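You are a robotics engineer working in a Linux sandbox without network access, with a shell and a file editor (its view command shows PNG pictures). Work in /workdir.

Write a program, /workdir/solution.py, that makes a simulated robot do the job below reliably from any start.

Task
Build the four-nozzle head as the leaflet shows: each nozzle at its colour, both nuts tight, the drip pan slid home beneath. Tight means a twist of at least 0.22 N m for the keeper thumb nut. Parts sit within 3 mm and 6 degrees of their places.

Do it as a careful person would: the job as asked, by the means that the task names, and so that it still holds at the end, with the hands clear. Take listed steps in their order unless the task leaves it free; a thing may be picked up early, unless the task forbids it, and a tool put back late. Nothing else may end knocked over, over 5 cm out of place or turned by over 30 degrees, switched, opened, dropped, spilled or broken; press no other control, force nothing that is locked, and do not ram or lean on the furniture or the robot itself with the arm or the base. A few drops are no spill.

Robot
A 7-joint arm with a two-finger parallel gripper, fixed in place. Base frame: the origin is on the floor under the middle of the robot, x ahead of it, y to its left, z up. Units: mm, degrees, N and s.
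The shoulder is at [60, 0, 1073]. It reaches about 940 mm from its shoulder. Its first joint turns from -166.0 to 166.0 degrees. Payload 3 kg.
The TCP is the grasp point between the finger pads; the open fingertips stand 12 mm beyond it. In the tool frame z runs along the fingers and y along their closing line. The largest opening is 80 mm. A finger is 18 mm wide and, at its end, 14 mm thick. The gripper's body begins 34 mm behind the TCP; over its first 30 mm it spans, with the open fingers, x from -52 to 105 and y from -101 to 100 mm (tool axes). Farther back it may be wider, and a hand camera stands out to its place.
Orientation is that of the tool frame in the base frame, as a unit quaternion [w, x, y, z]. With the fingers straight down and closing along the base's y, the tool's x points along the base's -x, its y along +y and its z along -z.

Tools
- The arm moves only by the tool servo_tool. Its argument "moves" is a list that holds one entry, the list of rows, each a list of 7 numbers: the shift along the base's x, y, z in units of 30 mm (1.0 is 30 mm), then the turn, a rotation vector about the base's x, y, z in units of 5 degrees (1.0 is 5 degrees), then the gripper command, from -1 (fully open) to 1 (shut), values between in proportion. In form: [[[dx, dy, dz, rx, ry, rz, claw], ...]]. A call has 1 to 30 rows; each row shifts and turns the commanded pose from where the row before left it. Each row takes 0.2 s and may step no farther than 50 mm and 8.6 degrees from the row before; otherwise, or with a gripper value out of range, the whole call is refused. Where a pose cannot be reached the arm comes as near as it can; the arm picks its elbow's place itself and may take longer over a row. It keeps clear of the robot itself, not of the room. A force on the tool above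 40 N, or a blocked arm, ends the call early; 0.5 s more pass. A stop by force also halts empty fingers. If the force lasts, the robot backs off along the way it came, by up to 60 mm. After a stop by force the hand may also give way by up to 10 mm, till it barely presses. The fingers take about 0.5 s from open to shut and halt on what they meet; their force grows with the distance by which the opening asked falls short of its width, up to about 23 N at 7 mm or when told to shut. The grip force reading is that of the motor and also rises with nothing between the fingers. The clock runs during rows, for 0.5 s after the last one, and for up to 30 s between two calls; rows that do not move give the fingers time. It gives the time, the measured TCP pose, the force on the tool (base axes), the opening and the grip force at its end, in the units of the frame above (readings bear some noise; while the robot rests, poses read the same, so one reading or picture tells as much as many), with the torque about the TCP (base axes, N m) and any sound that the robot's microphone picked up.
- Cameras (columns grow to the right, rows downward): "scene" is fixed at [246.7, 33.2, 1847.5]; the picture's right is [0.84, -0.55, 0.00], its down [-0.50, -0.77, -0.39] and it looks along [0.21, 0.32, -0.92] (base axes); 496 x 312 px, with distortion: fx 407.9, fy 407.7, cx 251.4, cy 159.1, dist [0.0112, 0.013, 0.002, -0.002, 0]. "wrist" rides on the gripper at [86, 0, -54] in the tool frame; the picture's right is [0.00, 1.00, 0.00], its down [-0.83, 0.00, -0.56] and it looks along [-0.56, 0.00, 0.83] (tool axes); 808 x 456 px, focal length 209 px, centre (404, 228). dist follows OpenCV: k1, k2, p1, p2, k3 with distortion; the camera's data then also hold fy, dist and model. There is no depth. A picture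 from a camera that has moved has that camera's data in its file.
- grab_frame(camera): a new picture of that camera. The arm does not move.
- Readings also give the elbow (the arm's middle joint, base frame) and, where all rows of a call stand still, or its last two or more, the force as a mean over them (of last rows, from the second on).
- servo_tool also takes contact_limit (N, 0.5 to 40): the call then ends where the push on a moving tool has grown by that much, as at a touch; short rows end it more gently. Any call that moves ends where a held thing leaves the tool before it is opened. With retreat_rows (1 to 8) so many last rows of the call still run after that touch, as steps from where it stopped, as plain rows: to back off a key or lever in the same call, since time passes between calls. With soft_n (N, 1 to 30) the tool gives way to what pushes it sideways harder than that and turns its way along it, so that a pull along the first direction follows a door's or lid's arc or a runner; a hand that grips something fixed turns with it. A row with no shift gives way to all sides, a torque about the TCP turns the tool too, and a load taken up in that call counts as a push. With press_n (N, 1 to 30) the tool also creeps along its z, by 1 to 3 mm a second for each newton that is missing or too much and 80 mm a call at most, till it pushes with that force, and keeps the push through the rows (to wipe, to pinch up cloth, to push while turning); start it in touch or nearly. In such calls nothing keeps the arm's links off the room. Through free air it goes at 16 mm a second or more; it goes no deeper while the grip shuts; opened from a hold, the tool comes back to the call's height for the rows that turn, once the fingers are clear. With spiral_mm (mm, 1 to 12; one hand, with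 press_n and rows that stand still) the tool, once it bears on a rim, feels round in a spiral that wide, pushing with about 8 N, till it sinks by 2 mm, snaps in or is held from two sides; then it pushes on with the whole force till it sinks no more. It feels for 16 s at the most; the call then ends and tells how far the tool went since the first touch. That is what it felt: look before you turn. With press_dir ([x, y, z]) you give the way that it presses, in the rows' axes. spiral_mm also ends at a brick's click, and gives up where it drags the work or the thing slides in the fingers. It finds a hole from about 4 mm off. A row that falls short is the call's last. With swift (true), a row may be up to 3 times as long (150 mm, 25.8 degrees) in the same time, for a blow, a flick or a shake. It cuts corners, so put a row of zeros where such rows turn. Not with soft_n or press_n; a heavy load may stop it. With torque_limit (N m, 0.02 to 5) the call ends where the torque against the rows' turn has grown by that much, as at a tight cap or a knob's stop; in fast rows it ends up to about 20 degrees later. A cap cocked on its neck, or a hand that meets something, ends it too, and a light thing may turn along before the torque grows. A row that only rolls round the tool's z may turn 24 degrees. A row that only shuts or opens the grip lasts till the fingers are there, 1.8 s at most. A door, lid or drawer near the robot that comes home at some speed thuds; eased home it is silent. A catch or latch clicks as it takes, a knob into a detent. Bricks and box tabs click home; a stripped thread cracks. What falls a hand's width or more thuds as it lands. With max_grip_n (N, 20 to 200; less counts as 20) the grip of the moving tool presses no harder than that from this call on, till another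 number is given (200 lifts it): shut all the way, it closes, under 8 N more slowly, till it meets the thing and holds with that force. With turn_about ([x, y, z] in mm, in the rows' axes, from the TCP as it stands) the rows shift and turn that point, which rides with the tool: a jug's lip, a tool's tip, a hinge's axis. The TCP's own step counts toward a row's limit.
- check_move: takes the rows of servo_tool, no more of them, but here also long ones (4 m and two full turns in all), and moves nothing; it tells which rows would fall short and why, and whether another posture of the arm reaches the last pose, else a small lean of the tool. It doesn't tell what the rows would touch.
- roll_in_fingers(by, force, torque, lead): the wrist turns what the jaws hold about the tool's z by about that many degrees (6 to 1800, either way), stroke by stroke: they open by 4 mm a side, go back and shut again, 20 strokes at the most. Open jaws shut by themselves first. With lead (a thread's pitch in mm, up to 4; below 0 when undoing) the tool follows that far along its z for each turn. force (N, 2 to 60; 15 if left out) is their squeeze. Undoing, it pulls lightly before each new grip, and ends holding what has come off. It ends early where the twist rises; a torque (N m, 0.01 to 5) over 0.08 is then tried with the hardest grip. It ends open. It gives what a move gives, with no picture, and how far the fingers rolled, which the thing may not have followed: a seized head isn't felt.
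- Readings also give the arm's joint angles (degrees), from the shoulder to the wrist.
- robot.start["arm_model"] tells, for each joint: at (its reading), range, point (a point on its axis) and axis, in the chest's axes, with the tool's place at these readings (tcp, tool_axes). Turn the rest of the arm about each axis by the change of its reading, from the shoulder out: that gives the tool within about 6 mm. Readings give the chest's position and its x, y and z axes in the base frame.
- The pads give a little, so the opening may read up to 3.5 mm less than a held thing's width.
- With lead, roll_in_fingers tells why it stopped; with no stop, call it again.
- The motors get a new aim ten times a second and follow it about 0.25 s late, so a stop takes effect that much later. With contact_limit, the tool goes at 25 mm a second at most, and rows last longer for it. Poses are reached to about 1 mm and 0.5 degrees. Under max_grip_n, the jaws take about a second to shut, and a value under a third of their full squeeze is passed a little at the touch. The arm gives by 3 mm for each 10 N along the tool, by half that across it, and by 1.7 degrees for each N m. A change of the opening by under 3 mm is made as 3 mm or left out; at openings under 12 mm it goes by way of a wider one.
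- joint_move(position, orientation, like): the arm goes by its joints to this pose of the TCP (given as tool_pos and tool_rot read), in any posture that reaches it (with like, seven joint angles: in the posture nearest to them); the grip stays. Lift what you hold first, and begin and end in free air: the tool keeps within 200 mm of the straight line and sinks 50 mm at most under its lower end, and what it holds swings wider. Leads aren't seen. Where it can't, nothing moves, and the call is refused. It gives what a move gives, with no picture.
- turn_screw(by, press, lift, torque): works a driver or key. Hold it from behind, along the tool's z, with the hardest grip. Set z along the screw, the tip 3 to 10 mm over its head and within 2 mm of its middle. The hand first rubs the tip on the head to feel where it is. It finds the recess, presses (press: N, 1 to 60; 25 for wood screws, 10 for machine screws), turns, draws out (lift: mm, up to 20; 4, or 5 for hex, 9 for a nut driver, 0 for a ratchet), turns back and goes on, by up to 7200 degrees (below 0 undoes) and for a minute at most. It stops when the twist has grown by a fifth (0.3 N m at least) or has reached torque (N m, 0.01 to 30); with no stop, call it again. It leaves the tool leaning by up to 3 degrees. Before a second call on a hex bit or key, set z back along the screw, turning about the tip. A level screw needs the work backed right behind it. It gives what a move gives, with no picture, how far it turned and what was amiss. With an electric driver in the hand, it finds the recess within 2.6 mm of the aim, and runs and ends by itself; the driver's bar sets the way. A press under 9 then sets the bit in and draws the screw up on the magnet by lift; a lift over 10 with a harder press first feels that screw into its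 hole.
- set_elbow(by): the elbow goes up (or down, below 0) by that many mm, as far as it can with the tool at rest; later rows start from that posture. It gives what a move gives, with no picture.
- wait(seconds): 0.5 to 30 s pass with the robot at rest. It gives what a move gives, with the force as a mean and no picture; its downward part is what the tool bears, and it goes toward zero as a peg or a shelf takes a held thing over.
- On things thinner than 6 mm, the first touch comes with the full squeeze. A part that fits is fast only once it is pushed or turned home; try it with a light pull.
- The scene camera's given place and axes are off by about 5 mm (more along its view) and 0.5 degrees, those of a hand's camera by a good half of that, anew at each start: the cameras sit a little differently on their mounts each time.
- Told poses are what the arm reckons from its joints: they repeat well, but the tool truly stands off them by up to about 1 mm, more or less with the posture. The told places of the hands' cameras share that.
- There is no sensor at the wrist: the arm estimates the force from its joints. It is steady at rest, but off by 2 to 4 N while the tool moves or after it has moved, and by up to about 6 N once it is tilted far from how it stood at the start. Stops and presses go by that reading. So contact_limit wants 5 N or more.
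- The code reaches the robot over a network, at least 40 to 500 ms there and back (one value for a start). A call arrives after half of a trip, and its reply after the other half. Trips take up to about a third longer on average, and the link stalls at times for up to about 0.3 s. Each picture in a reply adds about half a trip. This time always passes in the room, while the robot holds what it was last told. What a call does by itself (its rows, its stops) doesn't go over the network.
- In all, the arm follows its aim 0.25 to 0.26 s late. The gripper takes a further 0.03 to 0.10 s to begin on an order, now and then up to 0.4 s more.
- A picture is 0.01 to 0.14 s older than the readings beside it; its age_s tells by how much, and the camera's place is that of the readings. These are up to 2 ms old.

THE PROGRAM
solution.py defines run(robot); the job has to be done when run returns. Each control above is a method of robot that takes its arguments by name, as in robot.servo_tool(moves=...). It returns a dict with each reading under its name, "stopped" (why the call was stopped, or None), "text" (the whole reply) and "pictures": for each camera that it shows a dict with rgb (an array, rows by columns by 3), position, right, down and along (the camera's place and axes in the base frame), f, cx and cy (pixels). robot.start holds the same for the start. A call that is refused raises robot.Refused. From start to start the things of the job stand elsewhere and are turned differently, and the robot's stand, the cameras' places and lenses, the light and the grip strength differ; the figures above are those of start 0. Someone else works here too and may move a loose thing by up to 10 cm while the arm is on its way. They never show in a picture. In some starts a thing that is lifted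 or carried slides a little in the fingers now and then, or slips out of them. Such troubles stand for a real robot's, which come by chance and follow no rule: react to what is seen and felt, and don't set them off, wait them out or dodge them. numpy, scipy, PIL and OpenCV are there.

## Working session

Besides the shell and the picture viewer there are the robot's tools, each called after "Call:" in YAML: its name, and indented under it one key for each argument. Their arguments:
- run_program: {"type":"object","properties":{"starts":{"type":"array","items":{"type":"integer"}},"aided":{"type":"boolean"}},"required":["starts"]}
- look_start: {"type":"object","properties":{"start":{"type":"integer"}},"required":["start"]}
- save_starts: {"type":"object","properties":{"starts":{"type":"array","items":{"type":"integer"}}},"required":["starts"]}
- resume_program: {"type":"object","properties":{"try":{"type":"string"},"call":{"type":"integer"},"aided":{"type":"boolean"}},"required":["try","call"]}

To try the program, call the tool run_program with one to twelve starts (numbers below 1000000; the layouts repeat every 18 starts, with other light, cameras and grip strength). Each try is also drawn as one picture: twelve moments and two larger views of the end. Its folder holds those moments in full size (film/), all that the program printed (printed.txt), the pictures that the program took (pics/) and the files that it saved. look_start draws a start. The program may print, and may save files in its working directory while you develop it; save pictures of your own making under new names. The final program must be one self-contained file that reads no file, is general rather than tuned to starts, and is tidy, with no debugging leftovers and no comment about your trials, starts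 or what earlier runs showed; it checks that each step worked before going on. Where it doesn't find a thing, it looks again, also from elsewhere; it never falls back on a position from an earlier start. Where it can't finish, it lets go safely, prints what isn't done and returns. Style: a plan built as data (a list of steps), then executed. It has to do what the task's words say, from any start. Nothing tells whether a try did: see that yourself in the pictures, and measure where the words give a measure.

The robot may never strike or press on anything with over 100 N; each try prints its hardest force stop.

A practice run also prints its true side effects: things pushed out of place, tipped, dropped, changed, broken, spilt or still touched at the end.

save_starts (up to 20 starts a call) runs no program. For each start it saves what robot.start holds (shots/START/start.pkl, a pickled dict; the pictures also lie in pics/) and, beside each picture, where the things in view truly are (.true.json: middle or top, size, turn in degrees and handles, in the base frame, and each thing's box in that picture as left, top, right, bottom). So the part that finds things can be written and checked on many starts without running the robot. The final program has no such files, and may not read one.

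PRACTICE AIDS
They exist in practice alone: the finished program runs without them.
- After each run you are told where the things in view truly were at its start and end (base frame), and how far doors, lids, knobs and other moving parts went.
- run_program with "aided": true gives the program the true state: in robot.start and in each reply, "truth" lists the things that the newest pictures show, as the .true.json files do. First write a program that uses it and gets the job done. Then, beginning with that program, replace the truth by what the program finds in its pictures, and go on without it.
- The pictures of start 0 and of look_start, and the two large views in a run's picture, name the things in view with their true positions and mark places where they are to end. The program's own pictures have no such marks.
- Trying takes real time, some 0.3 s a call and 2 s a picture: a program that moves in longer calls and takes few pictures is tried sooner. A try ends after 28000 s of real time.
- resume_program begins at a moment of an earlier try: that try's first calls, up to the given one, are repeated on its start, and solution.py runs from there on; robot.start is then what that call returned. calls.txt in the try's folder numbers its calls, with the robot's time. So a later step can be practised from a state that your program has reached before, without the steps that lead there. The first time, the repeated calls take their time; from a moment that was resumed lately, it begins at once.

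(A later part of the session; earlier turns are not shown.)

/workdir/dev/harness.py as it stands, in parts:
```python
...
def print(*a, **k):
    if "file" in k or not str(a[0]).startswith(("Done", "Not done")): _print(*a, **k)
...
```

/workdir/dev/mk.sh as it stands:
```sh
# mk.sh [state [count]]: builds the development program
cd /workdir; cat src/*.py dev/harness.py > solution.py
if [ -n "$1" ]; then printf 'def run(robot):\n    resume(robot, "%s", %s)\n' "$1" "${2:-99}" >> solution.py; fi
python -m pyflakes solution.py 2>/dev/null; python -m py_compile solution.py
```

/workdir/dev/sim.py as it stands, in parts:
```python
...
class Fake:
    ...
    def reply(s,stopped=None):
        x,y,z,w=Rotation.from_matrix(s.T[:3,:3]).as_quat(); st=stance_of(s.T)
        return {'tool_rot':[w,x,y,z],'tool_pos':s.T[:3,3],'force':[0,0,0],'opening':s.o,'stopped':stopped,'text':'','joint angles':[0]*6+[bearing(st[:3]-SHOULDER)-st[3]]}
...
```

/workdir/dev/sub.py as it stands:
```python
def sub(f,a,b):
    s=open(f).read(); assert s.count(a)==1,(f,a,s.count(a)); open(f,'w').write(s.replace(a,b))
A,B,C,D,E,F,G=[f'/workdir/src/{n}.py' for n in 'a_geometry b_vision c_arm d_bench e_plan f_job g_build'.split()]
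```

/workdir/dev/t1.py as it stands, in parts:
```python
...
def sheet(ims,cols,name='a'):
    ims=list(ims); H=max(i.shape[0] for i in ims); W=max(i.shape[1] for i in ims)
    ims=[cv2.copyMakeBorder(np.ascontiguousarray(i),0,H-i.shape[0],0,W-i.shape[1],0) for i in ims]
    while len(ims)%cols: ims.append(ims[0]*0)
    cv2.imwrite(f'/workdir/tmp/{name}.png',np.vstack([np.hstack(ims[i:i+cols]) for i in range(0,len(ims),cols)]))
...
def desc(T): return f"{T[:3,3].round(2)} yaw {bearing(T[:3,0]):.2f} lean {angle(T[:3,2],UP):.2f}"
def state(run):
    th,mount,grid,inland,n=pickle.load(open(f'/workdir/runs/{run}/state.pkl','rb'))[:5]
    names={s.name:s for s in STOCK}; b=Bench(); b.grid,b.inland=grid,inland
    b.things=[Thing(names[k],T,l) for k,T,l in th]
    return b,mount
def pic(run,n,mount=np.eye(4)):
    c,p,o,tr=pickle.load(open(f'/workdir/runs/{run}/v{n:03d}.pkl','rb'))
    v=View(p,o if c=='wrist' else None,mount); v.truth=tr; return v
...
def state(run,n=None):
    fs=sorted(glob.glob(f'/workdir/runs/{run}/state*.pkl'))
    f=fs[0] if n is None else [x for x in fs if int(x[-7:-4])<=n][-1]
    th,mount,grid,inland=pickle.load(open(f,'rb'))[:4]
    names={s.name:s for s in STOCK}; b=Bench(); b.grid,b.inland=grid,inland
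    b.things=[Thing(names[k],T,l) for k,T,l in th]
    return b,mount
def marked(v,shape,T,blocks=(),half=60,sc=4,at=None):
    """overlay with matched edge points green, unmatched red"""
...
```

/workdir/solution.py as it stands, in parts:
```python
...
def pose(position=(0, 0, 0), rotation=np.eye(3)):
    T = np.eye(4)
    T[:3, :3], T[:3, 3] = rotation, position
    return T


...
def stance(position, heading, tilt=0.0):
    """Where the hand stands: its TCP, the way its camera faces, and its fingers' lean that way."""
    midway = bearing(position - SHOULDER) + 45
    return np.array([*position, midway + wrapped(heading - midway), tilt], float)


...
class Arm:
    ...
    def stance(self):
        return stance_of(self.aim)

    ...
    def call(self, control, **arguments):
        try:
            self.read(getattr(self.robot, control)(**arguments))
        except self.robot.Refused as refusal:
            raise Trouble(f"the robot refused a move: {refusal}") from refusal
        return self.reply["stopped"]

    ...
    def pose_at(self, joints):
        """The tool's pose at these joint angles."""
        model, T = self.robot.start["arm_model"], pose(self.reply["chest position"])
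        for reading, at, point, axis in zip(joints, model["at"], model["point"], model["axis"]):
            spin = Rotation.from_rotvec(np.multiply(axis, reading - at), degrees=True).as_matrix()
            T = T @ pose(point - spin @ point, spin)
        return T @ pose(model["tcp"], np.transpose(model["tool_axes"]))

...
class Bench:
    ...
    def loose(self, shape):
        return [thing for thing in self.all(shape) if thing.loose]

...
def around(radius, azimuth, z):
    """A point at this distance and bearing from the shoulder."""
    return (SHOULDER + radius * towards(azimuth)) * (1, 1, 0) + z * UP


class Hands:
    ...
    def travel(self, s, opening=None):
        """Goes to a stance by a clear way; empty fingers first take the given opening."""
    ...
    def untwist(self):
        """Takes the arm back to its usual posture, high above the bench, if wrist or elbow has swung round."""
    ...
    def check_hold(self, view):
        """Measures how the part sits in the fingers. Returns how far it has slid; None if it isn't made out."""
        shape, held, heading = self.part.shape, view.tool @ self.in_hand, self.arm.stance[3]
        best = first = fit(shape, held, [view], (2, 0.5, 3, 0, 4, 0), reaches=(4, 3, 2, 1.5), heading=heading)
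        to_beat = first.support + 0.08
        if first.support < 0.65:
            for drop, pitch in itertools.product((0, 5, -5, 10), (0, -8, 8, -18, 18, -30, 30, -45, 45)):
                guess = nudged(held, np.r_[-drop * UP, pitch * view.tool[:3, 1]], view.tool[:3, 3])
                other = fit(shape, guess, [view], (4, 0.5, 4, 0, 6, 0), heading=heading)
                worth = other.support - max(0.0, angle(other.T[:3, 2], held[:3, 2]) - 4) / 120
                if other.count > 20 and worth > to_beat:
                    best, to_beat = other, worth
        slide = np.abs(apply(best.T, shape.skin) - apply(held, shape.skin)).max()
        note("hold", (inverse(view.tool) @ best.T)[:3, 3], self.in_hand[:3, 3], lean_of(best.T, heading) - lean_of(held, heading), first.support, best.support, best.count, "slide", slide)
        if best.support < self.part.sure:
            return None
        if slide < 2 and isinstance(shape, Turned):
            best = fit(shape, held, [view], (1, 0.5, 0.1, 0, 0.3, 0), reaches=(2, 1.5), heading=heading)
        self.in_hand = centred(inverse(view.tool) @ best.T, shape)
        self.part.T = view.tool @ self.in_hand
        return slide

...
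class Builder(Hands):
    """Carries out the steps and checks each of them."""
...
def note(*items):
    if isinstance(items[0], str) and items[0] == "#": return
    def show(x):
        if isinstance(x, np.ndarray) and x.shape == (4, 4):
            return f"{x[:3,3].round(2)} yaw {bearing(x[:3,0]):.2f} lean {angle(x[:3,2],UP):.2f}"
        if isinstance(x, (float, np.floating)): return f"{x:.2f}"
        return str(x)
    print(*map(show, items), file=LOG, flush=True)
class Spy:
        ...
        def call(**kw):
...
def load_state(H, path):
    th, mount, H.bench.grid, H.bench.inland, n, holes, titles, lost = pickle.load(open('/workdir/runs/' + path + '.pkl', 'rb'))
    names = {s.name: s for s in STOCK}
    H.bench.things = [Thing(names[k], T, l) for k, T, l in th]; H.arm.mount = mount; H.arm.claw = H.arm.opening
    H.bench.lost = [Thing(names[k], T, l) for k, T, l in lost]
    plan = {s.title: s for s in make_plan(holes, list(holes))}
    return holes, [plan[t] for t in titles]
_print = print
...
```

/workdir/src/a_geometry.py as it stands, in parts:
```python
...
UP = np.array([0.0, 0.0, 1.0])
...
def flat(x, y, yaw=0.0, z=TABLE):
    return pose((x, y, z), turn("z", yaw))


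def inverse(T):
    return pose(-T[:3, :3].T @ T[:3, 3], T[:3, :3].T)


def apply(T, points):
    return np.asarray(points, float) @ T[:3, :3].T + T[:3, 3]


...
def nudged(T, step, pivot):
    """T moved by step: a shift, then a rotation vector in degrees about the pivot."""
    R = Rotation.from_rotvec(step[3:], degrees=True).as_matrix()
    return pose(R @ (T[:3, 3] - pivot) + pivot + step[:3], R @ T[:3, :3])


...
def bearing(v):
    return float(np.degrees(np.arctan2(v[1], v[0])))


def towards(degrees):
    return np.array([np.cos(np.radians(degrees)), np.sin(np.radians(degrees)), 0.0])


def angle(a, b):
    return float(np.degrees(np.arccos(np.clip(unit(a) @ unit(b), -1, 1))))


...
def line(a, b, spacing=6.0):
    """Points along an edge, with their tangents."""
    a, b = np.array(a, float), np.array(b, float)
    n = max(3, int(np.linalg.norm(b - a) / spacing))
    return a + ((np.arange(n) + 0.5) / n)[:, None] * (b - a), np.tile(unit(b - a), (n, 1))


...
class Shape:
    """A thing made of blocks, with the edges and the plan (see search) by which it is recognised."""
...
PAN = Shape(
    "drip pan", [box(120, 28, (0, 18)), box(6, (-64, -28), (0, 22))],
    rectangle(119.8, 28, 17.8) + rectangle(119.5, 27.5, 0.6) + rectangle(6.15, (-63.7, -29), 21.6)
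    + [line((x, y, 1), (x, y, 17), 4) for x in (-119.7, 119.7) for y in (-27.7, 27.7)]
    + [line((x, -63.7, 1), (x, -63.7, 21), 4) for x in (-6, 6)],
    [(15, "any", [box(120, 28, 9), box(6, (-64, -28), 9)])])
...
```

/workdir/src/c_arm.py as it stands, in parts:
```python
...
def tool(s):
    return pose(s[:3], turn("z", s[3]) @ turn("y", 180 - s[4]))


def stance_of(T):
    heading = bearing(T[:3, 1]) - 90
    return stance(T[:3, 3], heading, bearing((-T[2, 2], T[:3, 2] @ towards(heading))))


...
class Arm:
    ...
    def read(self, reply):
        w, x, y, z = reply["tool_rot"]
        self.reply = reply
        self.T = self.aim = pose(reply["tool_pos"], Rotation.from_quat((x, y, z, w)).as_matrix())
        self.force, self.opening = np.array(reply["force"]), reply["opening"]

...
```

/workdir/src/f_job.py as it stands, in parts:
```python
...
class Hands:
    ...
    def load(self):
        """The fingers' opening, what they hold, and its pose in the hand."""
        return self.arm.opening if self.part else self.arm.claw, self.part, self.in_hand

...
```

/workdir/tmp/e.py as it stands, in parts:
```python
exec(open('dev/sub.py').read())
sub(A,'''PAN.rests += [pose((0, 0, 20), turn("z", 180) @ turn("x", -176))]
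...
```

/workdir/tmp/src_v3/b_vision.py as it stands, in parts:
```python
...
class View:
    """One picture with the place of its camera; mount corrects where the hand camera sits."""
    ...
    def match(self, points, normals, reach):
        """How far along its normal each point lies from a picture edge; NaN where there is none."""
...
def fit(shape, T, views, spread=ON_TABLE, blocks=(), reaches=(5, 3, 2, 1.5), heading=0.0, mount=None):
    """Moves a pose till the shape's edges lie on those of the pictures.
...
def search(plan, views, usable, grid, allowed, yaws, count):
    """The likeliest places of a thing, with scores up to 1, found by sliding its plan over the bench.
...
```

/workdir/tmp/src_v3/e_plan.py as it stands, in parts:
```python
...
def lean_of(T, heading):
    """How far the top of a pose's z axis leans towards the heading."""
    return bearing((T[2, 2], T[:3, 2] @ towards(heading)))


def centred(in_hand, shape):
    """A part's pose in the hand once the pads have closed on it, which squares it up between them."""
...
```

```bash
cd /workdir && sed -n 50,260p src/a_geometry.py; cat dev/t1.py
```

```text
def nudged(T, step, pivot):
    """T moved by step: a shift, then a rotation vector in degrees about the pivot."""
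    R = Rotation.from_rotvec(step[3:], degrees=True).as_matrix()
    return pose(R @ (T[:3, 3] - pivot) + pivot + step[:3], R @ T[:3, :3])


def rotation_onto(a, b):
    """The least rotation that turns the direction a onto b."""
    return Rotation.align_vectors([b], [a])[0].as_matrix()


def unit(v):
    return v / (np.linalg.norm(v, axis=-1, keepdims=True) + 1e-12)


def bearing(v):
    return float(np.degrees(np.arctan2(v[1], v[0])))


def towards(degrees):
    return np.array([np.cos(np.radians(degrees)), np.sin(np.radians(degrees)), 0.0])


def angle(a, b):
    return float(np.degrees(np.arccos(np.clip(unit(a) @ unit(b), -1, 1))))


def wrapped(degrees):
    return (degrees + 180.0) % 360.0 - 180.0


def apart(a, b):
    """The horizontal distance between two points."""
    return float(np.hypot(a[0] - b[0], a[1] - b[1]))


class Block:
    """A box, or the upright cylinder in it, placed by the pose of its middle."""

    def __init__(self, T, half, is_round=False):
        self.T, self.half, self.is_round = T, np.asarray(half, float), is_round

    def placed(self, T):
        return Block(T @ self.T, self.half, self.is_round)

    def distance(self, points):
        local = (points - self.T[:3, 3]) @ self.T[:3, :3]
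        q = np.abs(local) - self.half
        if self.is_round:
            q = np.stack([np.hypot(local[..., 0], local[..., 1]) - self.half[0], q[..., 2]], -1)
        return np.linalg.norm(np.maximum(q, 0), axis=-1) + np.minimum(q.max(-1), 0)

    def hides(self, points, eye, grow):
        """Which of the points lie behind the box, grown by so much, as seen from the eye."""
        back = inverse(self.T)
        start = apply(back, eye)
        way = apply(back, points) - start + 1e-9
        a, b = (-self.half - grow - start) / way, (self.half + grow - start) / way
        enter, leave = np.minimum(a, b).max(-1), np.maximum(a, b).min(-1)
        return (enter < leave) & (enter < 1) & (leave > 0)

    def skin(self, spacing=np.inf):
        """Points over the surface; without a spacing, just enough to span its outline."""
        ticks = [np.linspace(-h, h, 2 + int(2 * h / spacing)) for h in self.half]
        if self.is_round:
            around = np.linspace(0, 2 * np.pi, 16, endpoint=False)
            local = [(self.half[0] * np.cos(a), self.half[0] * np.sin(a), z)
                     for a in around for z in ticks[2]]
        else:
            local = np.array(list(itertools.product(*ticks)))
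            local = local[(np.abs(local) >= self.half - 1e-6).any(1)]
        return apply(self.T, local)


def box(x, y, z):
    """A block from its spans; a single number spans that far to both sides."""
    spans = np.array([(-s, s) if np.isscalar(s) else s for s in (x, y, z)], float)
    return Block(pose(spans.mean(1)), np.abs(spans[:, 1] - spans[:, 0]) / 2)


def post(radius, z, x=0.0):
    return Block(pose((x, 0, np.mean(z))), (radius, radius, (z[1] - z[0]) / 2), True)


def line(a, b, spacing=6.0):
    """Points along an edge, with their tangents."""
    a, b = np.array(a, float), np.array(b, float)
    n = max(3, int(np.linalg.norm(b - a) / spacing))
    return a + ((np.arange(n) + 0.5) / n)[:, None] * (b - a), np.tile(unit(b - a), (n, 1))


def ring(radius, z, x=0.0, n=24):
    a = np.linspace(0, 2 * np.pi, n, endpoint=False)
    points = np.c_[x + radius * np.cos(a), radius * np.sin(a), np.full(n, z)]
    return points, unit(np.roll(points, -1, 0) - np.roll(points, 1, 0))


def rectangle(x, y, z):
    y0, y1 = (-y, y) if np.isscalar(y) else y
    corners = [(-x, y0, z), (x, y0, z), (x, y1, z), (-x, y1, z)]
    return [line(corners[i - 1], corners[i]) for i in range(4)]


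def joined(edges):
    return tuple(np.vstack(column) for column in zip(*edges))


class Shape:
    """A thing made of blocks, with the edges and the plan (see search) by which it is recognised."""

    def __init__(self, name, blocks, edges=(), plan=(), colour="any"):
        self.name, self.blocks, self.plan, self.colour = name, blocks, plan, colour
        self.fixed_edges = joined(edges) if edges else None
        self.hulls, self.spins, self.rests = [block.skin() for block in blocks], [np.eye(4)], [np.eye(4)]
        self.skin = np.vstack([block.skin(12) for block in blocks])
        self.low, self.high = self.skin.min(0), self.skin.max(0)
        self.middle = (self.low + self.high) / 2
        self.core = np.vstack([0.75 * block.skin(12) + 0.25 * block.T[:3, 3] for block in blocks])

    def gap(self, points):
        """The least distance to points given in the shape's own frame, up to FAR."""
        near = points[((points > self.low - FAR) & (points < self.high + FAR)).all(1)]
        return min(FAR, *(b.distance(near).min() for b in self.blocks)) if len(near) else FAR

    def edges(self, eye):
        """The edge points and tangents that an eye, given in the shape's own frame, can see."""
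        points, tangents = self.fixed_edges
        seen = ~np.any([b.hides(points, eye, -1.0) for b in self.blocks], 0)
        return points[seen], tangents[seen]


class Turned(Shape):
    """A round thing given by its profile of (z, radius, depth of five lobes), and its bore.

    spot is the (z, radius) of a ball inside it that shows its colour, seam those of a colour's border.
    """

    def __init__(self, name, profile, spot, colour, bore=None, seam=None):
        self.profile = np.array([(*p, 0.0)[:3] for p in profile], float)
        self.profile[:, 0] += 1e-3 * np.arange(len(profile))
        self.spot, self.bore, self.seam = spot, bore, seam
        self.sections = [(a, b) for a, b in zip(self.profile, self.profile[1:]) if b[0] - a[0] > 0.1]
        blocks = [post(max(a[1], b[1]), (a[0], b[0])) for a, b in self.sections]
        super().__init__(name, blocks, (), [(spot[0], colour, [post(spot[1], (-9, 9))])], colour)
        self.hulls = [np.vstack([self.section(end[0], 20)[0] for end in ends]) for ends in self.sections]
        self.spins = [flat(0, 0, yaw, 0) for yaw in ((0, 24, 48) if self.profile[:, 2].any() else (0,))]

    def resting(self, lean):
        """Its pose on a level top, spot over the origin, with its axis leaning so far towards x."""
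        R = turn("y", lean)
        lowest = (self.profile[:, 0] * R[2, 2] - self.profile[:, 1] * abs(R[2, 0])).min()
        return pose((-R[0, 2] * self.spot[0], 0, -lowest), R)

    def leans(self):
        """The leans at which it can come to rest: one for each long side of its outline's hull."""
        outline = np.vstack([self.profile[:, :2], self.profile[:, :2] * (1, -1)])
        hull = cv2.convexHull(np.float32(outline))[:, 0]
        sides = [b - a for a, b in zip(hull, np.roll(hull, -1, 0))
                 if np.linalg.norm(b - a) > 0.15 * np.ptp(outline[:, 0])]
        leans = {round(angle(np.array([-side[1], side[0]]), np.array([1.0, 0]))) for side in sides}
        return sorted(leans if np.ptp(outline[:len(self.profile), 1]) else leans - {180})

    def radius(self, z, around):
        heights, radii, lobes = self.profile.T
        return (np.interp(z, heights, radii)
                - np.interp(z, heights, lobes) * (1 - np.cos(5 * around)) / 2)

    def section(self, z, n=40):
        return ring(self.radius(z, np.linspace(0, 2 * np.pi, n, endpoint=False)), z, n=n)

    def contains(self, points):
        x, y, z = np.moveaxis(points, -1, 0)
        return ((np.hypot(x, y) < self.radius(z, np.arctan2(y, x)) - 0.12)
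                & (z > self.profile[0, 0] + 0.1) & (z < self.profile[-1, 0] - 0.1))

    def edges(self, eye):
        """The outline as seen from the eye, and the near halves of the bore's rim and of the seam."""
        edges = [self.section(z) for z in self.profile[:, 0]]
        if np.hypot(eye[0], eye[1]) > 1.5 * self.profile[:, 1].max():
            for a, b in self.sections:
                if b[0] - a[0] > 3:
                    ends = [self.section(z, 120)[0] for z in (a[0], b[0])]
                    sideways = [np.cross(unit((e - eye) * (1, 1, 0)), eye)[:, 2] for e in ends]
                    for pick in (np.argmin, np.argmax):
                        edges.append(line(*(e[pick(s)] for e, s in zip(ends, sideways)), 2.5))
        points, tangents = joined(edges)
        steps = np.r_[0.5:4:0.5, 4:20:1.0, 20:130:3.0]
        sight = points[:, None] + np.r_[-steps, steps][:, None] * unit(eye - points)[:, None]
        outline = ~self.contains(sight).any(1)
        edges = [(points[outline], tangents[outline])]
        rims = [(z, self.bore) for z, side in ((self.profile[0, 0], -1), (self.profile[-1, 0], 1))
                if self.bore and side * unit(eye - (0, 0, z))[2] > 0.25]
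        for z, radius in rims + [self.seam] * bool(self.seam):
            points, tangents = ring(radius, z)
            near = points[:, :2] @ eye[:2] > radius ** 2
            edges.append((points[near], tangents[near]))
        return joined(edges)


# ---------------------------------------------------------------- the parts and the hand

HOLES = (-90.0, -30.0, 30.0, 90.0)
STUDS = (-145.0, 145.0)
PLATE_TOP, BRIDGE_TOP, STUD_TOP = 10.0, 110.0, 145.0
CADDY_TOP, SLOTS = 80.0, (-75.0, -25.0, 25.0, 75.0)

FRAME = Shape(
    "frame",
    [box(165, (-78, 45.5), (0, PLATE_TOP)), box(165, 22, (98, BRIDGE_TOP)), box(128, (31, 37), (PLATE_TOP, 18))]
    + [box((122 * s, 128 * s), (-38, 31), (PLATE_TOP, 18)) for s in (-1, 1)]
    + [post(10, (PLATE_TOP, 98), x) for x in STUDS] + [post(4, (BRIDGE_TOP, STUD_TOP), x) for x in STUDS],
import pickle,json,time,glob,os
MODS=sorted(glob.glob('/workdir/src/*.py'))
exec(''.join(open(m).read() for m in MODS))
np.set_printoptions(suppress=True,precision=2,linewidth=170)
PAL=dict(mat=(60,110,60),grey=(200,200,200),black=(120,0,120),orange=(0,128,255),red=(0,0,255),yellow=(0,255,255),green=(0,255,0),blue=(255,0,0))
def classes(v):
    im=np.zeros(v.size+(3,),np.uint8)
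    for k,c in PAL.items(): im[v.colours[k]]=c
    im[~v.open]//=3
    return im
def overlay(v,things,sc=1,blocks=()):
    im=cv2.resize(np.clip(v.image[:,:,::-1]*1.3,0,255).astype(np.uint8),None,fx=sc,fy=sc,interpolation=cv2.INTER_CUBIC)
    for t in things:
        X,n=v.edges_of(t.shape,t.T,blocks)
        for u,w in (v.project(X)+.5)*sc-.5: cv2.circle(im,(int(round(u)),int(round(w))),1 if sc>2.5 else 0,(0,0,255),-1)
    return im
def crop(v,things,at,half=60,sc=4,blocks=()):
    im=overlay(v,things,sc,blocks); u,w=((v.project(at)+.5)*sc).astype(int); h=half*sc
    im=cv2.copyMakeBorder(im,h,h,h,h,0); u=np.clip(u,0,v.size[1]*sc); w=np.clip(w,0,v.size[0]*sc)
    im=im[w:w+2*h,u:u+2*h]
    return np.ascontiguousarray(im[::-1,::-1] if v.on_hand else im)
def sheet(ims,cols,name='a'):
    ims=list(ims); H=max(i.shape[0] for i in ims); W=max(i.shape[1] for i in ims)
    ims=[cv2.copyMakeBorder(np.ascontiguousarray(i),0,H-i.shape[0],0,W-i.shape[1],0) for i in ims]
    while len(ims)%cols: ims.append(ims[0]*0)
    cv2.imwrite(f'/workdir/tmp/{name}.png',np.vstack([np.hstack(ims[i:i+cols]) for i in range(0,len(ims),cols)]))
def truth(i):
    d={}
    for f in sorted(glob.glob(f'/workdir/shots/{i%18}/pics/*.true.json')):
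        j=json.load(open(f))
        for t in (j if isinstance(j,list) else j['things']): d[(t['name'],tuple(t['centre']))]=t
    return list(d.values())
def ov(i):
    return [View(p,o if c=='wrist' else None) for c,p,o in pickle.load(open(f'/workdir/runs/010_start{i}/ov.pkl','rb'))]
def desc(T): return f"{T[:3,3].round(2)} yaw {bearing(T[:3,0]):.2f} lean {angle(T[:3,2],UP):.2f}"
def state(run):
    th,mount,grid,inland,n=pickle.load(open(f'/workdir/runs/{run}/state.pkl','rb'))[:5]
    names={s.name:s for s in STOCK}; b=Bench(); b.grid,b.inland=grid,inland
    b.things=[Thing(names[k],T,l) for k,T,l in th]
    return b,mount
def pic(run,n,mount=np.eye(4)):
    c,p,o,tr=pickle.load(open(f'/workdir/runs/{run}/v{n:03d}.pkl','rb'))
    v=View(p,o if c=='wrist' else None,mount); v.truth=tr; return v
def note(*a): pass
def state(run,n=None):
    fs=sorted(glob.glob(f'/workdir/runs/{run}/state*.pkl'))
    f=fs[0] if n is None else [x for x in fs if int(x[-7:-4])<=n][-1]
    th,mount,grid,inland=pickle.load(open(f,'rb'))[:4]
    names={s.name:s for s in STOCK}; b=Bench(); b.grid,b.inland=grid,inland
    b.things=[Thing(names[k],T,l) for k,T,l in th]
    return b,mount
def marked(v,shape,T,blocks=(),half=60,sc=4,at=None):
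    """overlay with matched edge points green, unmatched red"""
    im=cv2.resize(np.clip(v.image[:,:,::-1]*1.3,0,255).astype(np.uint8),None,fx=sc,fy=sc,interpolation=cv2.INTER_CUBIC)
    X,n=v.edges_of(shape,T,blocks); e=v.match(X,n,1.5)
    for (u,w),x in zip((v.project(X)+.5)*sc-.5,e): cv2.circle(im,(int(round(u)),int(round(w))),1,(0,255,0) if abs(x)<0.7 else (0,0,255),-1)
    u,w=((v.project(apply(T,shape.middle) if at is None else at)+.5)*sc).astype(int); h=half*sc
    im=cv2.copyMakeBorder(im,h,h,h,h,0); u=np.clip(u,0,v.size[1]*sc); w=np.clip(w,0,v.size[0]*sc)
    return np.ascontiguousarray(im[w:w+2*h,u:u+2*h][::-1,::-1])
```

```bash
cd /workdir && cat > dev/holds.py <<'E'
import glob,re,collections,numpy as np
H=[]
for f in sorted(glob.glob('/workdir/runs/*/log.txt')):
    if int(f.split('/')[-2][:3])<23: continue
    shape=None
    for l in open(f):
        if l.startswith('refit'): shape=re.match(r'refit (.*?) \[',l)[1]
        m=re.search(r'#(\d+) picture',l)
        if m: n=int(m[1])
        m=re.match(r'hold \[(.*?)\] \[(.*?)\] (\S+) (\S+) (\S+) (\d+) slide (\S+)',l)
        if m: H.append((f.split('/')[-2],n,shape,np.array(m[1].split(),float),np.array(m[2].split(),float),*map(float,m.groups()[2:])))
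if __name__=='__main__':
    by=collections.defaultdict(list)
    for h in H: by[(h[2] or '?').split()[-1]].append(h)
    for k,v in by.items():
        s=np.array([h[6] for h in v]); print(k,len(v),'first support pct',np.percentile(s,[1,5,25,50,90]).round(2),'n<.65',(s<.65).sum())
    for h in H:
        if h[7]!=h[6] and h[2] in ('drip pan','keeper bar') or abs(h[5])>4: print(h[0],h[1],h[2],(h[3]-h[4]).round(1),'pitch',h[5],'sup',h[6],h[7],'n',h[8],'slide',h[9])
E
python dev/holds.py; grep -n "^PAN = " -A14 src/a_geometry.py; grep -n "sure" src/d_bench.py
```

```text
pan 160 first support pct [0.4  0.5  0.59 0.64 0.74] n<.65 80
bush 350 first support pct [0.53 0.65 0.73 0.78 0.84] n<.65 17
nozzle 311 first support pct [0.39 0.62 0.71 0.75 0.82] n<.65 22
spacer 167 first support pct [0.86 0.91 0.98 1.   1.  ] n<.65 0
bar 110 first support pct [0.09 0.2  0.55 0.59 0.68] n<.65 87
nut 198 first support pct [0.26 0.52 0.67 0.72 0.78] n<.65 29
? 1 first support pct [0.16 0.16 0.16 0.16 0.16] n<.65 1
023_start1008 260 keeper bar [-0.2 -0.   3.1] pitch -0.26 sup 0.55 0.63 n 147.0 slide 3.88
028_start10 47 drip pan [0.6 0.1 5.6] pitch 6.77 sup 0.37 0.64 n 128.0 slide 9.1
028_start8 187 guide bush [-2.   0.1 -1.9] pitch -8.3 sup 0.61 0.78 n 32.0 slide 2.9
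028_start8 482 thumb nut [-0.3  0.1 -2.1] pitch -7.27 sup 0.59 0.74 n 46.0 slide 3.3
029_start1014 271 keeper bar [ 0.8 -0.   9.6] pitch -0.31 sup 0.09 0.19 n 158.0 slide 10.49
029_start1014 275 keeper bar [ 0.8 -0.   3.8] pitch 9.17 sup 0.2 0.6 n 186.0 slide 29.86
030_start17 440 keeper bar [-1.2 -0.   0.9] pitch 0.55 sup 0.42 0.53 n 116.0 slide 2.74
030_start18 508 keeper bar [ 0.3  0.5 -1.7] pitch 0.35 sup 0.55 0.69 n 141.0 slide 2.65
030_start23 47 drip pan [0.1 0.1 3.9] pitch 5.31 sup 0.4 0.66 n 129.0 slide 6.6
030_start25 60 drip pan [-3.2 -0.   1.2] pitch 0.06 sup 0.48 0.59 n 123.0 slide 3.35
038_start3000 137 guide bush [-2.2  0.  -2. ] pitch -7.86 sup 0.64 0.81 n 32.0 slide 2.98
039_start3018 46 drip pan [-2.3  0.3 -0.1] pitch -2.5 sup 0.4 0.64 n 127.0 slide 2.4
039_start3018 266 keeper bar [-0.1 -0.   5.5] pitch 0.06 sup 0.21 0.63 n 157.0 slide 5.73
043_start3027 238 keeper bar [-5.2 -0.1 -0.9] pitch -3.61 sup 0.35 0.6 n 124.0 slide 11.17
043_start3027 264 keeper bar [ 3.   0.3 -0.9] pitch 15.28 sup 0.1 0.63 n 182.0 slide 43.84
043_start3027 269 keeper bar [0.5 0.1 1.5] pitch 2.52 sup 0.16 0.4 n 182.0 slide 8.76
043_start3027 286 keeper bar [0.  0.1 1.4] pitch 8.44 sup 0.11 0.71 n 185.0 slide 25.4
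043_start3027 290 keeper bar [ 2.9 -0.2  0.6] pitch 10.95 sup 0.06 0.8 n 182.0 slide 32.16
043_start3028 167 guide bush [-6.4  0.  -1.5] pitch -17.7 sup 0.59 0.9 n 31.0 slide 9.37
043_start3029 142 keeper bar [-0.3  0.4  4.3] pitch -0.31 sup 0.47 0.65 n 134.0 slide 5.2
045_start3029 162 drip pan [-0.8  0.3 -1.3] pitch -3.21 sup 0.61 0.71 n 92.0 slide 2.87
045_start3029 416 drip pan [-0.2  0.3 -0.1] pitch -0.4 sup 0.59 0.69 n 94.0 slide 0.45
046_start3029 46 drip pan [ 4.6  0.1 -2.2] pitch 2.28 sup 0.43 0.77 n 132.0 slide 5.86
046_start3029 68 drip pan [-2.1  0.2  1. ] pitch -2.85 sup 0.51 0.6 n 147.0 slide 2.84
046_start3029 113 drip pan [-4.6  0.2  1.2] pitch -5.45 sup 0.58 0.71 n 147.0 slide 5.7
047_start3029 47 drip pan [ 4.3  0.1 -2. ] pitch 2.11 sup 0.59 0.8 n 132.0 slide 5.39
047_start3029 84 drip pan [ 1.4  0.3 -2.2] pitch 3.89 sup 0.42 0.59 n 133.0 slide 6.3
049_start3029 32 drip pan [-5.5 -0.   8.8] pitch 7.15 sup 0.57 0.71 n 123.0 slide 9.83
049_start3029 70 drip pan [-1.3  0.4  0.7] pitch 0.19 sup 0.6 0.72 n 127.0 slide 1.33
058_start4008 14 None [2.6 0.  0.4] pitch 7.06 sup 0.16 0.29 n 127.0 slide 6.04
268:PAN = Shape(
269-    "drip pan", [box(120, 28, (0, 18)), box(6, (-64, -28), (0, 22))],
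270-    rectangle(119.8, 28, 17.8) + rectangle(119.5, 27.5, 0.6) + rectangle(6.15, (-63.7, -29), 21.6)
271-    + [line((x, y, 1), (x, y, 17), 4) for x in (-119.7, 119.7) for y in (-27.7, 27.7)]
272-    + [line((x, -63.7, 1), (x, -63.7, 21), 4) for x in (-6, 6)],
273-    [(15, "any", [box(120, 28, 9), box(6, (-64, -28), 9)])])
274-# Besides upright, the pan rests on its back wall, facing either way, and upside down.
275-PAN.rests += [pose((0, 0, 28), turn("z", yaw) @ turn("x", -90)) for yaw in (0, 180)]
276-PAN.rests += [pose((0, 0, 20), turn("z", 180) @ turn("x", -176))]
277-PAN_BOTTOM = np.array([[(x, y, 0) for y in range(-23, 24, 2)] for x in range(-105, 106, 6)], float)
278-CADDY = Shape(
279-    "caddy", [box(102, 22, (66, CADDY_TOP)), box(108, 40, (0, 3))]
280-    + [box((92 * s, 102 * s), 22, (3, 66)) for s in (-1, 1)],
281-    rectangle(101.8, 21.8, CADDY_TOP) + rectangle(107.5, 40.2, 3),
282-    [(2, "any", [box(108, 40, 9)]), (78, "any", [box(102, 22, 9)]),
58:                if (len(seen) > len(core) / 3 and view.share("mat", seen) > 0.5 and thing.sure >
```

```bash
cd /workdir && cat > dev/hold1.py <<'E'
exec(open('/workdir/dev/t1.py').read())
b,mount=state('051_start4008',20)
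def png(n,o):
    d=json.load(open(f'/workdir/runs/050_start4008/pics/{n}_wrist.json')); d['rgb']=cv2.imread(f'/workdir/runs/050_start4008/pics/{n}_wrist.png')[:,:,::-1].copy()
    return View(d,o,mount)
va,vb,vc=png('049',42),png('053',28),png('059',11.6)
T=flat(*(vb.tool[:3,3]+42*towards(bearing(vb.tool[:3,1])-90))[:2],bearing(vb.tool[:3,1])-180)
r=fit(PAN,T,[va,vb],(10,10,1,0,0,10)); print(desc(r.T),r.support)
in_hand=centred(inverse(vb.tool)@r.T,PAN); print(in_hand[:3,3])
view=vc; held=view.tool@in_hand; heading=stance_of(view.tool)[3]; shape=PAN
first=fit(shape,held,[view],(2,0.5,3,0,4,0),reaches=(4,3,2,1.5),heading=heading); print('first',first.support,first.count,(inverse(view.tool)@first.T)[:3,3],lean_of(first.T,heading))
R=[]
for drop,pitch in itertools.product((0,5,-5,10),(0,-8,8,-18,18,-30,30,-45,45)):
    guess=nudged(held,np.r_[-drop*UP,pitch*view.tool[:3,1]],view.tool[:3,3])
    o=fit(shape,guess,[view],(4,0.5,4,0,6,0),heading=heading)
    R.append((o.support-max(0.0,angle(o.T[:3,2],held[:3,2])-4)/120,o.support,o.count,lean_of(o.T,heading),(inverse(view.tool)@o.T)[:3,3],o.T))
R.sort(key=lambda x:-x[0])
for x in R[:6]: print(np.round(x[:4],2),x[4])
ims=[marked(view,PAN,T,half=130,sc=2,at=view.tool[:3,3]) for T in (first.T,R[0][5])]
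sheet([marked(view,PAN,T,half=240,sc=2,at=view.tool[:3,3])[300:700] for T in (first.T,R[0][5])],1,'a')
E
python dev/hold1.py
```

```text
[605.27  47.79 739.88] yaw 34.61 lean 0.00 0.8090277777777778
[-40.19   0.    24.05]
first 0.5116279069767442 129 [-40.7    0.28  25.02] 1.150830394690534
[  0.6    0.8  138.    28.57] [-18.38   0.02  47.26]
[  0.55   0.69 127.    21.34] [-34.14   0.08  33.48]
[  0.55   0.56 131.    -4.91] [-40.98   0.2   23.42]
[  0.51   0.56 131.    10.11] [-37.7    0.25  29.04]
[  0.5    0.5  129.     1.16] [-40.78   0.29  25.07]
[  0.48   0.5  129.     6.32] [-39.97   0.26  25.09]
```

View /workdir/tmp/a.png

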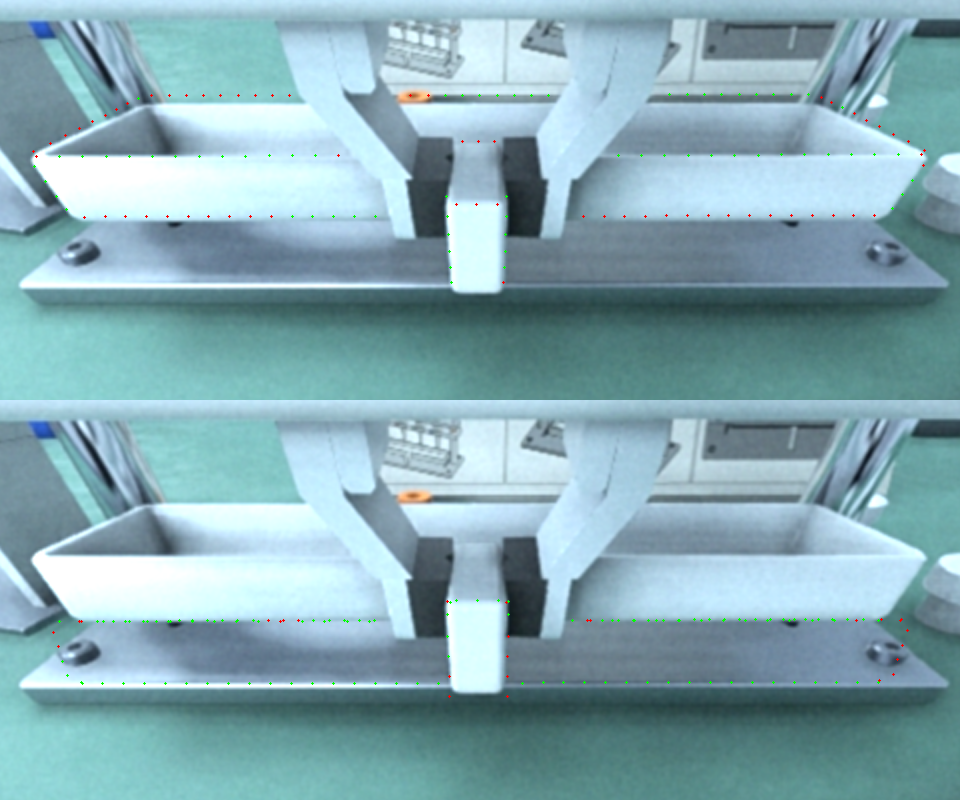

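```bash
cd /workdir && cat > dev/hold2.py <<'E'
import sys,re
exec(open('/workdir/dev/t1.py').read())
cases=[]
for f in sorted(glob.glob('/workdir/runs/*/log.txt')):
    run=f.split('/')[-2]
    if not 23<=int(run[:3])<=55 or not glob.glob(f'/workdir/runs/{run}/state*.pkl'): continue
    last=None
    for l in open(f):
        m=re.search(r'#(\d+) picture',l)
        if m: n=int(m[1])
        m=re.match(r'refit (.*?) \[(.*?)\] yaw (\S+) lean (\S+)',l)
        if m: last=(n,np.array(m[2].split(),float),float(m[3])) if m[1]=='drip pan' and float(m[4])<2 else None
        if l.startswith('hold') and last:
            if os.path.exists(f'/workdir/runs/{run}/v{n:03d}.pkl'): cases.append((run,last,n))
            last=None
ENDS=Shape("ends",PAN.blocks,[line((x,-28,z),(x,28,z),4) for x in (-119.7,119.7) for z in (0.6,17.8)]+[line((x,y,1),(x,y,17),4) for x in (-119.7,119.7) for y in (-27.7,27.7)])
def cands(view,held):
    heading=stance_of(view.tool)[3]
    F=[fit(PAN,held,[view],(2,0.5,3,0,4,0),reaches=(4,3,2,1.5),heading=heading)]
    for drop,pitch in itertools.product((0,5,-5,10),(0,-8,8,-18,18,-30,30,-45,45)):
        F.append(fit(PAN,nudged(held,np.r_[-drop*UP,pitch*view.tool[:3,1]],view.tool[:3,3]),[view],(4,0.5,4,0,6,0),heading=heading))
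    return [(o.support,o.count,fit(ENDS,o.T,[view],reaches=()).support,angle(o.T[:3,2],held[:3,2]),o.T) for o in F]
out=[]
k=int(sys.argv[1])
for run,(m,pos,yaw),n in cases[k::2]:
    b,mount=state(run); v0,v=pic(run,m,mount),pic(run,n,mount)
    ih=centred(inverse(v0.tool)@flat(*pos[:2],yaw,pos[2]),PAN); held=v.tool@ih
    out.append((run,n,held,[cands(v,nudged(held,np.r_[0,0,0,p*v.tool[:3,1]],v.tool[:3,3])) for p in (0,-25)]))
if k==0:
    src=open('/workdir/dev/hold1.py').read().split('\n',1)[1].split('first=fit')[0]; exec(src)
    out.append(('050',46,held,[cands(view,nudged(held,np.r_[0,0,0,p*view.tool[:3,1]],view.tool[:3,3])) for p in (0,-25)]))
pickle.dump(out,open(f'/workdir/tmp/hold{k}.pkl','wb')); print(len(out))
E
export OMP_NUM_THREADS=1 OPENBLAS_NUM_THREADS=1; (python dev/hold2.py 0 & python dev/hold2.py 1; wait)
cat > dev/hold3.py <<'E'
exec(open('/workdir/dev/t1.py').read())
out=sum((pickle.load(open(f'/workdir/tmp/hold{k}.pkl','rb')) for k in (0,1)),[])
def choose(C,w,slope):
    val=lambda c:(1-w)*c[0]+w*c[2]
    best=C[0]; beat=val(best)+0.08; margin=9
    if C[0][0]<0.65:
        for c in C[1:]:
            worth=val(c)-max(0,c[3]-4)/slope
            if c[1]>20 and worth>beat: best,beat=c,worth
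    wrong=max(val(c)-max(0,c[3]-4)/slope for c in C[1:] if c[3]>12 and c[1]>20)
    return best,beat-wrong
for w,slope in ((0,120),(0,80),(0.25,120),(0.33,120),(0.5,120)):
    e0=[];e1=[];M=[];S=[]
    for run,n,held,(C0,C1) in out:
        b0,m=choose(C0,w,slope); b1,_=choose(C1,w,slope)
        e0.append(angle(b0[4][:3,2],held[:3,2])); e1.append(angle(b1[4][:3,2],held[:3,2])); M.append(m); S.append(np.abs(apply(b0[4],PAN.skin)-apply(held,PAN.skin)).max())
    e0,e1,M,S=map(np.array,(e0,e1,M,S))
    print(w,slope,'n',len(e0),'false>8',(e0>8).sum(),'>4',(e0>4).sum(),'slide>3',(S>3).sum(),'margins',np.sort(M)[:6].round(2),'| 25 deg slide found',(e1<8).sum(), '| 4008:',e0[[o[0] for o in out].index('050')].round(1))
print('ends support of first fits',np.percentile([o[3][0][0][2] for o in out],[2,10,50,90]).round(2))
E
python dev/hold3.py
```

```text
52
[605.27  47.79 739.88] yaw 34.61 lean 0.00 0.8090277777777778
[-40.19   0.    24.05]
53
0 120 n 105 false>8 1 >4 2 slide>3 5 margins [0.   0.1  0.12 0.15 0.16 0.2 ] | 25 deg slide found 27 | 4008: 28.4
0 80 n 105 false>8 0 >4 1 slide>3 4 margins [0.09 0.15 0.16 0.18 0.22 0.24] | 25 deg slide found 6 | 4008: 1.0
0.25 120 n 105 false>8 1 >4 2 slide>3 5 margins [0.   0.08 0.13 0.16 0.17 0.18] | 25 deg slide found 48 | 4008: 21.1
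0.33 120 n 105 false>8 1 >4 2 slide>3 5 margins [0.   0.06 0.12 0.14 0.14 0.15] | 25 deg slide found 55 | 4008: 21.1
0.5 120 n 105 false>8 1 >4 2 slide>3 5 margins [0.   0.01 0.06 0.07 0.1  0.11] | 25 deg slide found 62 | 4008: 21.1
ends support of first fits [0.23 0.34 0.67 0.89]
```

```bash
cd /workdir && python - <<'E'
exec(open('dev/sub.py').read())
sub(F, '''        to_beat = first.support + 0.08
''', '''        # Seen edge-on, the pan passes for any two parallel lines, so it takes more to believe it has tipped.
        to_beat, doubt = first.support + 0.08, 1 / (70 if shape is PAN else 120)
''')
sub(F, '''max(0.0, angle(other.T[:3, 2], held[:3, 2]) - 4) / 120''', '''doubt * max(0.0, angle(other.T[:3, 2], held[:3, 2]) - 4)''')
E
bash dev/mk.sh && cat >> solution.py <<'E'
def run(robot):
    H = Builder(Spy(robot)); holes, steps = load_state(H, "051_start4008/state020"); arm = H.arm
    pan = H.bench.loose(PAN)[0]
    # flips the wrist on purpose high up, comes down flipped, and recovers
    for radius, az, turned, roll, z in ((380, 45, 0, 1, 800), (380, 45, 0, -1, 800), (500, 0, 60, -1, 810), (500, 80, -40, 1, 850), (560, -10, 0, -1, 800), (330, 10, 150, -1, 820)):
        note("CASE", radius, az, turned, roll, z)
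        H.travel(stance(around(420, az, 1150), az), 60.0)
        start = np.array(arm.reply["joint angles"])
        goal = np.array([az, -20, 0, 150, roll * 145, -22, np.clip(-turned - roll * 145, -200, 110)])
        for q in np.linspace(start, goal, 7)[1:]:
            T = arm.pose_at(q); x, y, zz, w = Rotation.from_matrix(T[:3, :3]).as_quat().tolist()
            try: arm.call("joint_move", position=T[:3, 3].tolist(), orientation=[w, x, y, zz], like=q.tolist())
            except Trouble: pass
        heading = stance_of(arm.T)[3]
        sign = np.cos(np.radians(heading - az))
        target = tool(stance(around(radius, az, z), heading, (8 if radius < 450 else 25) * np.sign(sign)))
        for leg in (pose(np.r_[target[:2, 3], 1000], arm.T[:3, :3]), target):
            spin = Rotation.from_matrix(leg[:3, :3] @ arm.T[:3, :3].T).as_rotvec(degrees=True)
            arm.call("servo_tool", moves=[[[*((leg[:3, 3] - arm.T[:3, 3]) / 30 / 10).tolist(), *(spin / 50).tolist(), -0.5]] * 10], **({"contact_limit": 15} if False else {}))
        note("FLIPPED?", arm.flipped, arm.reply["joint angles"], arm.T[:3, 3], "roll", arm.T[2, 1])
        try:
            H.untwist(); H.travel(stance(around(450, az, 950), az), 60.0)
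            _print("ok", np.round(arm.reply["joint angles"]))
        except Trouble as t:
            _print("FAILED", t); break
E
```

```text
(no output)
```

Call:
resume_program:
  try: "050_start4008"
  call: 20

```text
start 4008: the program ran to its end; ended at 196 s after 73 calls; force stops 0; side effects: none; picture: runs/059_start4008/film.png
truly, at the start (base frame, mm): drip pan middle [554.0, 25.0, 751.0], turned 131.0 degrees; guide bush middle [682.0, 217.0, 752.0], turned 122.0 degrees; yellow trial nozzle middle [221.0, 609.0, 812.0], turned -58.0 degrees; guide bush middle [406.0, 193.0, 752.0], turned -107.0 degrees; red trial nozzle middle [168.0, 694.0, 812.0], turned -58.0 degrees; guide bush middle [604.0, 303.0, 752.0], turned -132.0 degrees; green trial nozzle middle [247.0, 567.0, 812.0], turned -58.0 degrees; guide bush middle [533.0, 233.0, 752.0], turned 80.0 degrees; blue trial nozzle middle [194.0, 652.0, 812.0], turned -58.0 degrees; keeper bar middle [105.0, 457.0, 745.0], turned 115.0 degrees; orange spacer middle [447.0, 512.0, 748.0], turned 43.0 degrees; orange spacer middle [261.0, 269.0, 748.0], turned -27.0 degrees; keeper thumb nut middle [569.0, 159.0, 752.0], turned -139.0 degrees; keeper thumb nut middle [722.0, 30.0, 752.0], turned 7.0 degrees
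truly, at the end (base frame, mm): drip pan middle [554.0, 25.0, 751.0], turned 131.0 degrees; guide bush middle [682.0, 217.0, 752.0], turned 122.0 degrees; yellow trial nozzle middle [221.0, 609.0, 812.0], turned -58.0 degrees; guide bush middle [406.0, 193.0, 752.0], turned -107.0 degrees; red trial nozzle middle [168.0, 694.0, 812.0], turned -58.0 degrees; guide bush middle [604.0, 303.0, 752.0], turned -132.0 degrees; green trial nozzle middle [247.0, 567.0, 812.0], turned -58.0 degrees; guide bush middle [533.0, 233.0, 752.0], turned 80.0 degrees; blue trial nozzle middle [194.0, 652.0, 812.0], turned -58.0 degrees; keeper bar middle [105.0, 457.0, 745.0], turned 115.0 degrees; orange spacer middle [447.0, 512.0, 748.0], turned 43.0 degrees; orange spacer middle [261.0, 269.0, 748.0], turned -27.0 degrees; keeper thumb nut middle [569.0, 159.0, 752.0], turned -139.0 degrees; keeper thumb nut middle [722.0, 30.0, 752.0], turned 7.0 degrees; nozzle caddy middle [207.0, 630.0, 780.0], turned -58.0 degrees
ok [ 42.  -6.   3. 145.   1.  40.  -0.]
ok [ 42.  -6.   3. 145.   1.  41.  -1.]
ok [  0.  -6.  -0. 145.   0.  41.  -1.]
FAILED the arm was stopped: out of reach
```

```bash
cd /workdir && d=$(ls -d runs/*_start4008 | tail -1); echo $d; sed "s/{'position.*} t/t/; s/ F \[[^]]*\] o [0-9.]* [0-9.]*//" $d/log.txt | awk '/CASE/{p=0;print} /FLIPPED/{p=1} p' | cut -c1-150 | head -120
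```

```text
runs/059_start4008
CASE 380 45 0 1 800
FLIPPED? True [31.4, 24.0, 22.7, 134.7, 143.0, -18.6, -130.0] [328.3 270.2 800.2] roll 0.00
  #10 1r  t 74.20 [328.3, 269.9, 800.3] j [  23  135  143  -18 -130]
  #11 3r  t 75.60 [328.0, 269.8, 860.4] j [  33  138  149  -20 -137]
  #12 3r  t 77.40 [328.1, 270.6, 920.5] j [  73  140  165  -21 -153]
  #13 3r  t 79.30 [327.4, 270.3, 980.7] j [ 141  146  140  -25 -125]
  #14 3r  t 80.80 [327.8, 269.5, 1041.0] j [ 152  148  133  -30 -118]
  #15 3r  t 82.20 [327.8, 269.5, 1100.1] j [ 160  147  130  -33 -116]
  #16 3r  t 83.50 [329.4, 269.5, 1130.6] j [ 164  146  131  -33 -117] out of reach, approached as far as the arm can: row 2 (row 2: joint 3, 6 at its 
  #17 joint_move REFUSED it found no way there; nothing moved
  #18 joint_move t 90.00 [372.6, 447.5, 1149.9] j [ 46 131  60  51 -41]
  #19 joint_move t 91.80 [356.3, 418.9, 1150.0] j [ 29 126  28  62 -23]
  #20 joint_move t 93.60 [356.1, 297.7, 1150.1] j [  1 133   0  72  -1]
  #21 7r  t 95.90 [378.9, 318.7, 949.7] j [  3 145   1  40   0]
CASE 380 45 0 -1 800
FLIPPED? True [52.8, 25.0, -19.4, 133.9, -139.9, -21.7, 95.8] [329.1 268.1 800. ] roll -0.00
  #31 1r  t 114.50 [329.0, 268.5, 800.3] j [ -19  134 -140  -22   96]
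  #32 3r  t 116.20 [329.1, 268.7, 860.7] j [ -30  139 -141  -22   96]
  #33 3r  t 117.70 [329.8, 268.2, 920.3] j [ -36  140 -157  -22  112]
  #34 3r  t 119.40 [330.6, 267.3, 980.5] j [ -17  142 -165  -23  120]
  #35 3r  t 120.90 [329.2, 268.6, 1041.1] j [  -5  144 -158  -24  113]
  #36 3r  t 122.30 [329.4, 268.5, 1100.6] j [  -2  145 -148  -26  102]
  #37 3r  t 123.90 [329.1, 268.4, 1160.7] j [  -2  145 -140  -28   94]
  #38 joint_move t 125.90 [409.0, 328.6, 1150.9] j [ -19  147 -138   14  100]
  #39 joint_move t 127.80 [474.4, 307.4, 1149.6] j [ -21  145 -106   29   80]
  #40 joint_move t 130.30 [466.3, 279.4, 1150.2] j [ -6 142 -44  40  33]
  #41 joint_move t 132.30 [357.1, 296.7, 1150.2] j [  1 133   0  72   0]
  #42 7r  t 134.60 [378.5, 317.5, 950.1] j [  3 145   1  41  -1]
CASE 500 0 60 -1 810
FLIPPED? True [-19.2, 38.4, 3.5, 110.9, -135.2, -32.6, 64.4] [559.5  -0.8 810.4] roll -0.00
  #52 1r  t 154.70 [559.5, -1.0, 810.6] j [   3  111 -135  -33   64]
  #53 3r  t 156.10 [559.4, -0.8, 870.1] j [  14  121 -129  -28   54]
  #54 3r  t 157.60 [559.0, -0.0, 930.9] j [  18  126 -123  -29   48]
  #55 3r  t 159.20 [559.6, -0.6, 990.8] j [  20  129 -118  -32   44]
  #56 3r  t 160.60 [559.6, -0.7, 1050.2] j [  62  128 -124  -32   50]
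  #57 3r  t 162.10 [559.5, -0.4, 1110.6] j [ 104  126 -131  -31   56]
  #58 3r  t 163.50 [559.4, -0.7, 1170.2] j [ 118  124 -136  -28   61]
  #59 joint_move t 165.60 [660.9, -5.5, 1150.2] j [  83  117 -105  -26   65]
  #60 joint_move t 168.00 [671.4, -62.6, 1150.2] j [ 46 127 -53  22  17]
  #61 joint_move t 169.70 [594.3, -80.7, 1150.3] j [ 28 129 -34  48  14]
  #62 joint_move t 171.60 [480.4, -0.1, 1149.7] j [  0 133   0  72   0]
  #63 7r  t 173.90 [510.3, -1.2, 950.3] j [  0 145   0  41  -1]
CASE 500 80 -40 1 850
FLIPPED? False [86.7, 28.6, 10.4, 121.1, 119.9, -29.9, -69.9] [147.1 492.8 849.7] roll 0.00
  #73 11r  t 195.40 [147.6, 491.2, 947.4] j [ -31  114  163  -33 -115] out of reach, approached as far as the arm can: row 4 (row 4: joint 5, 6 at its
```

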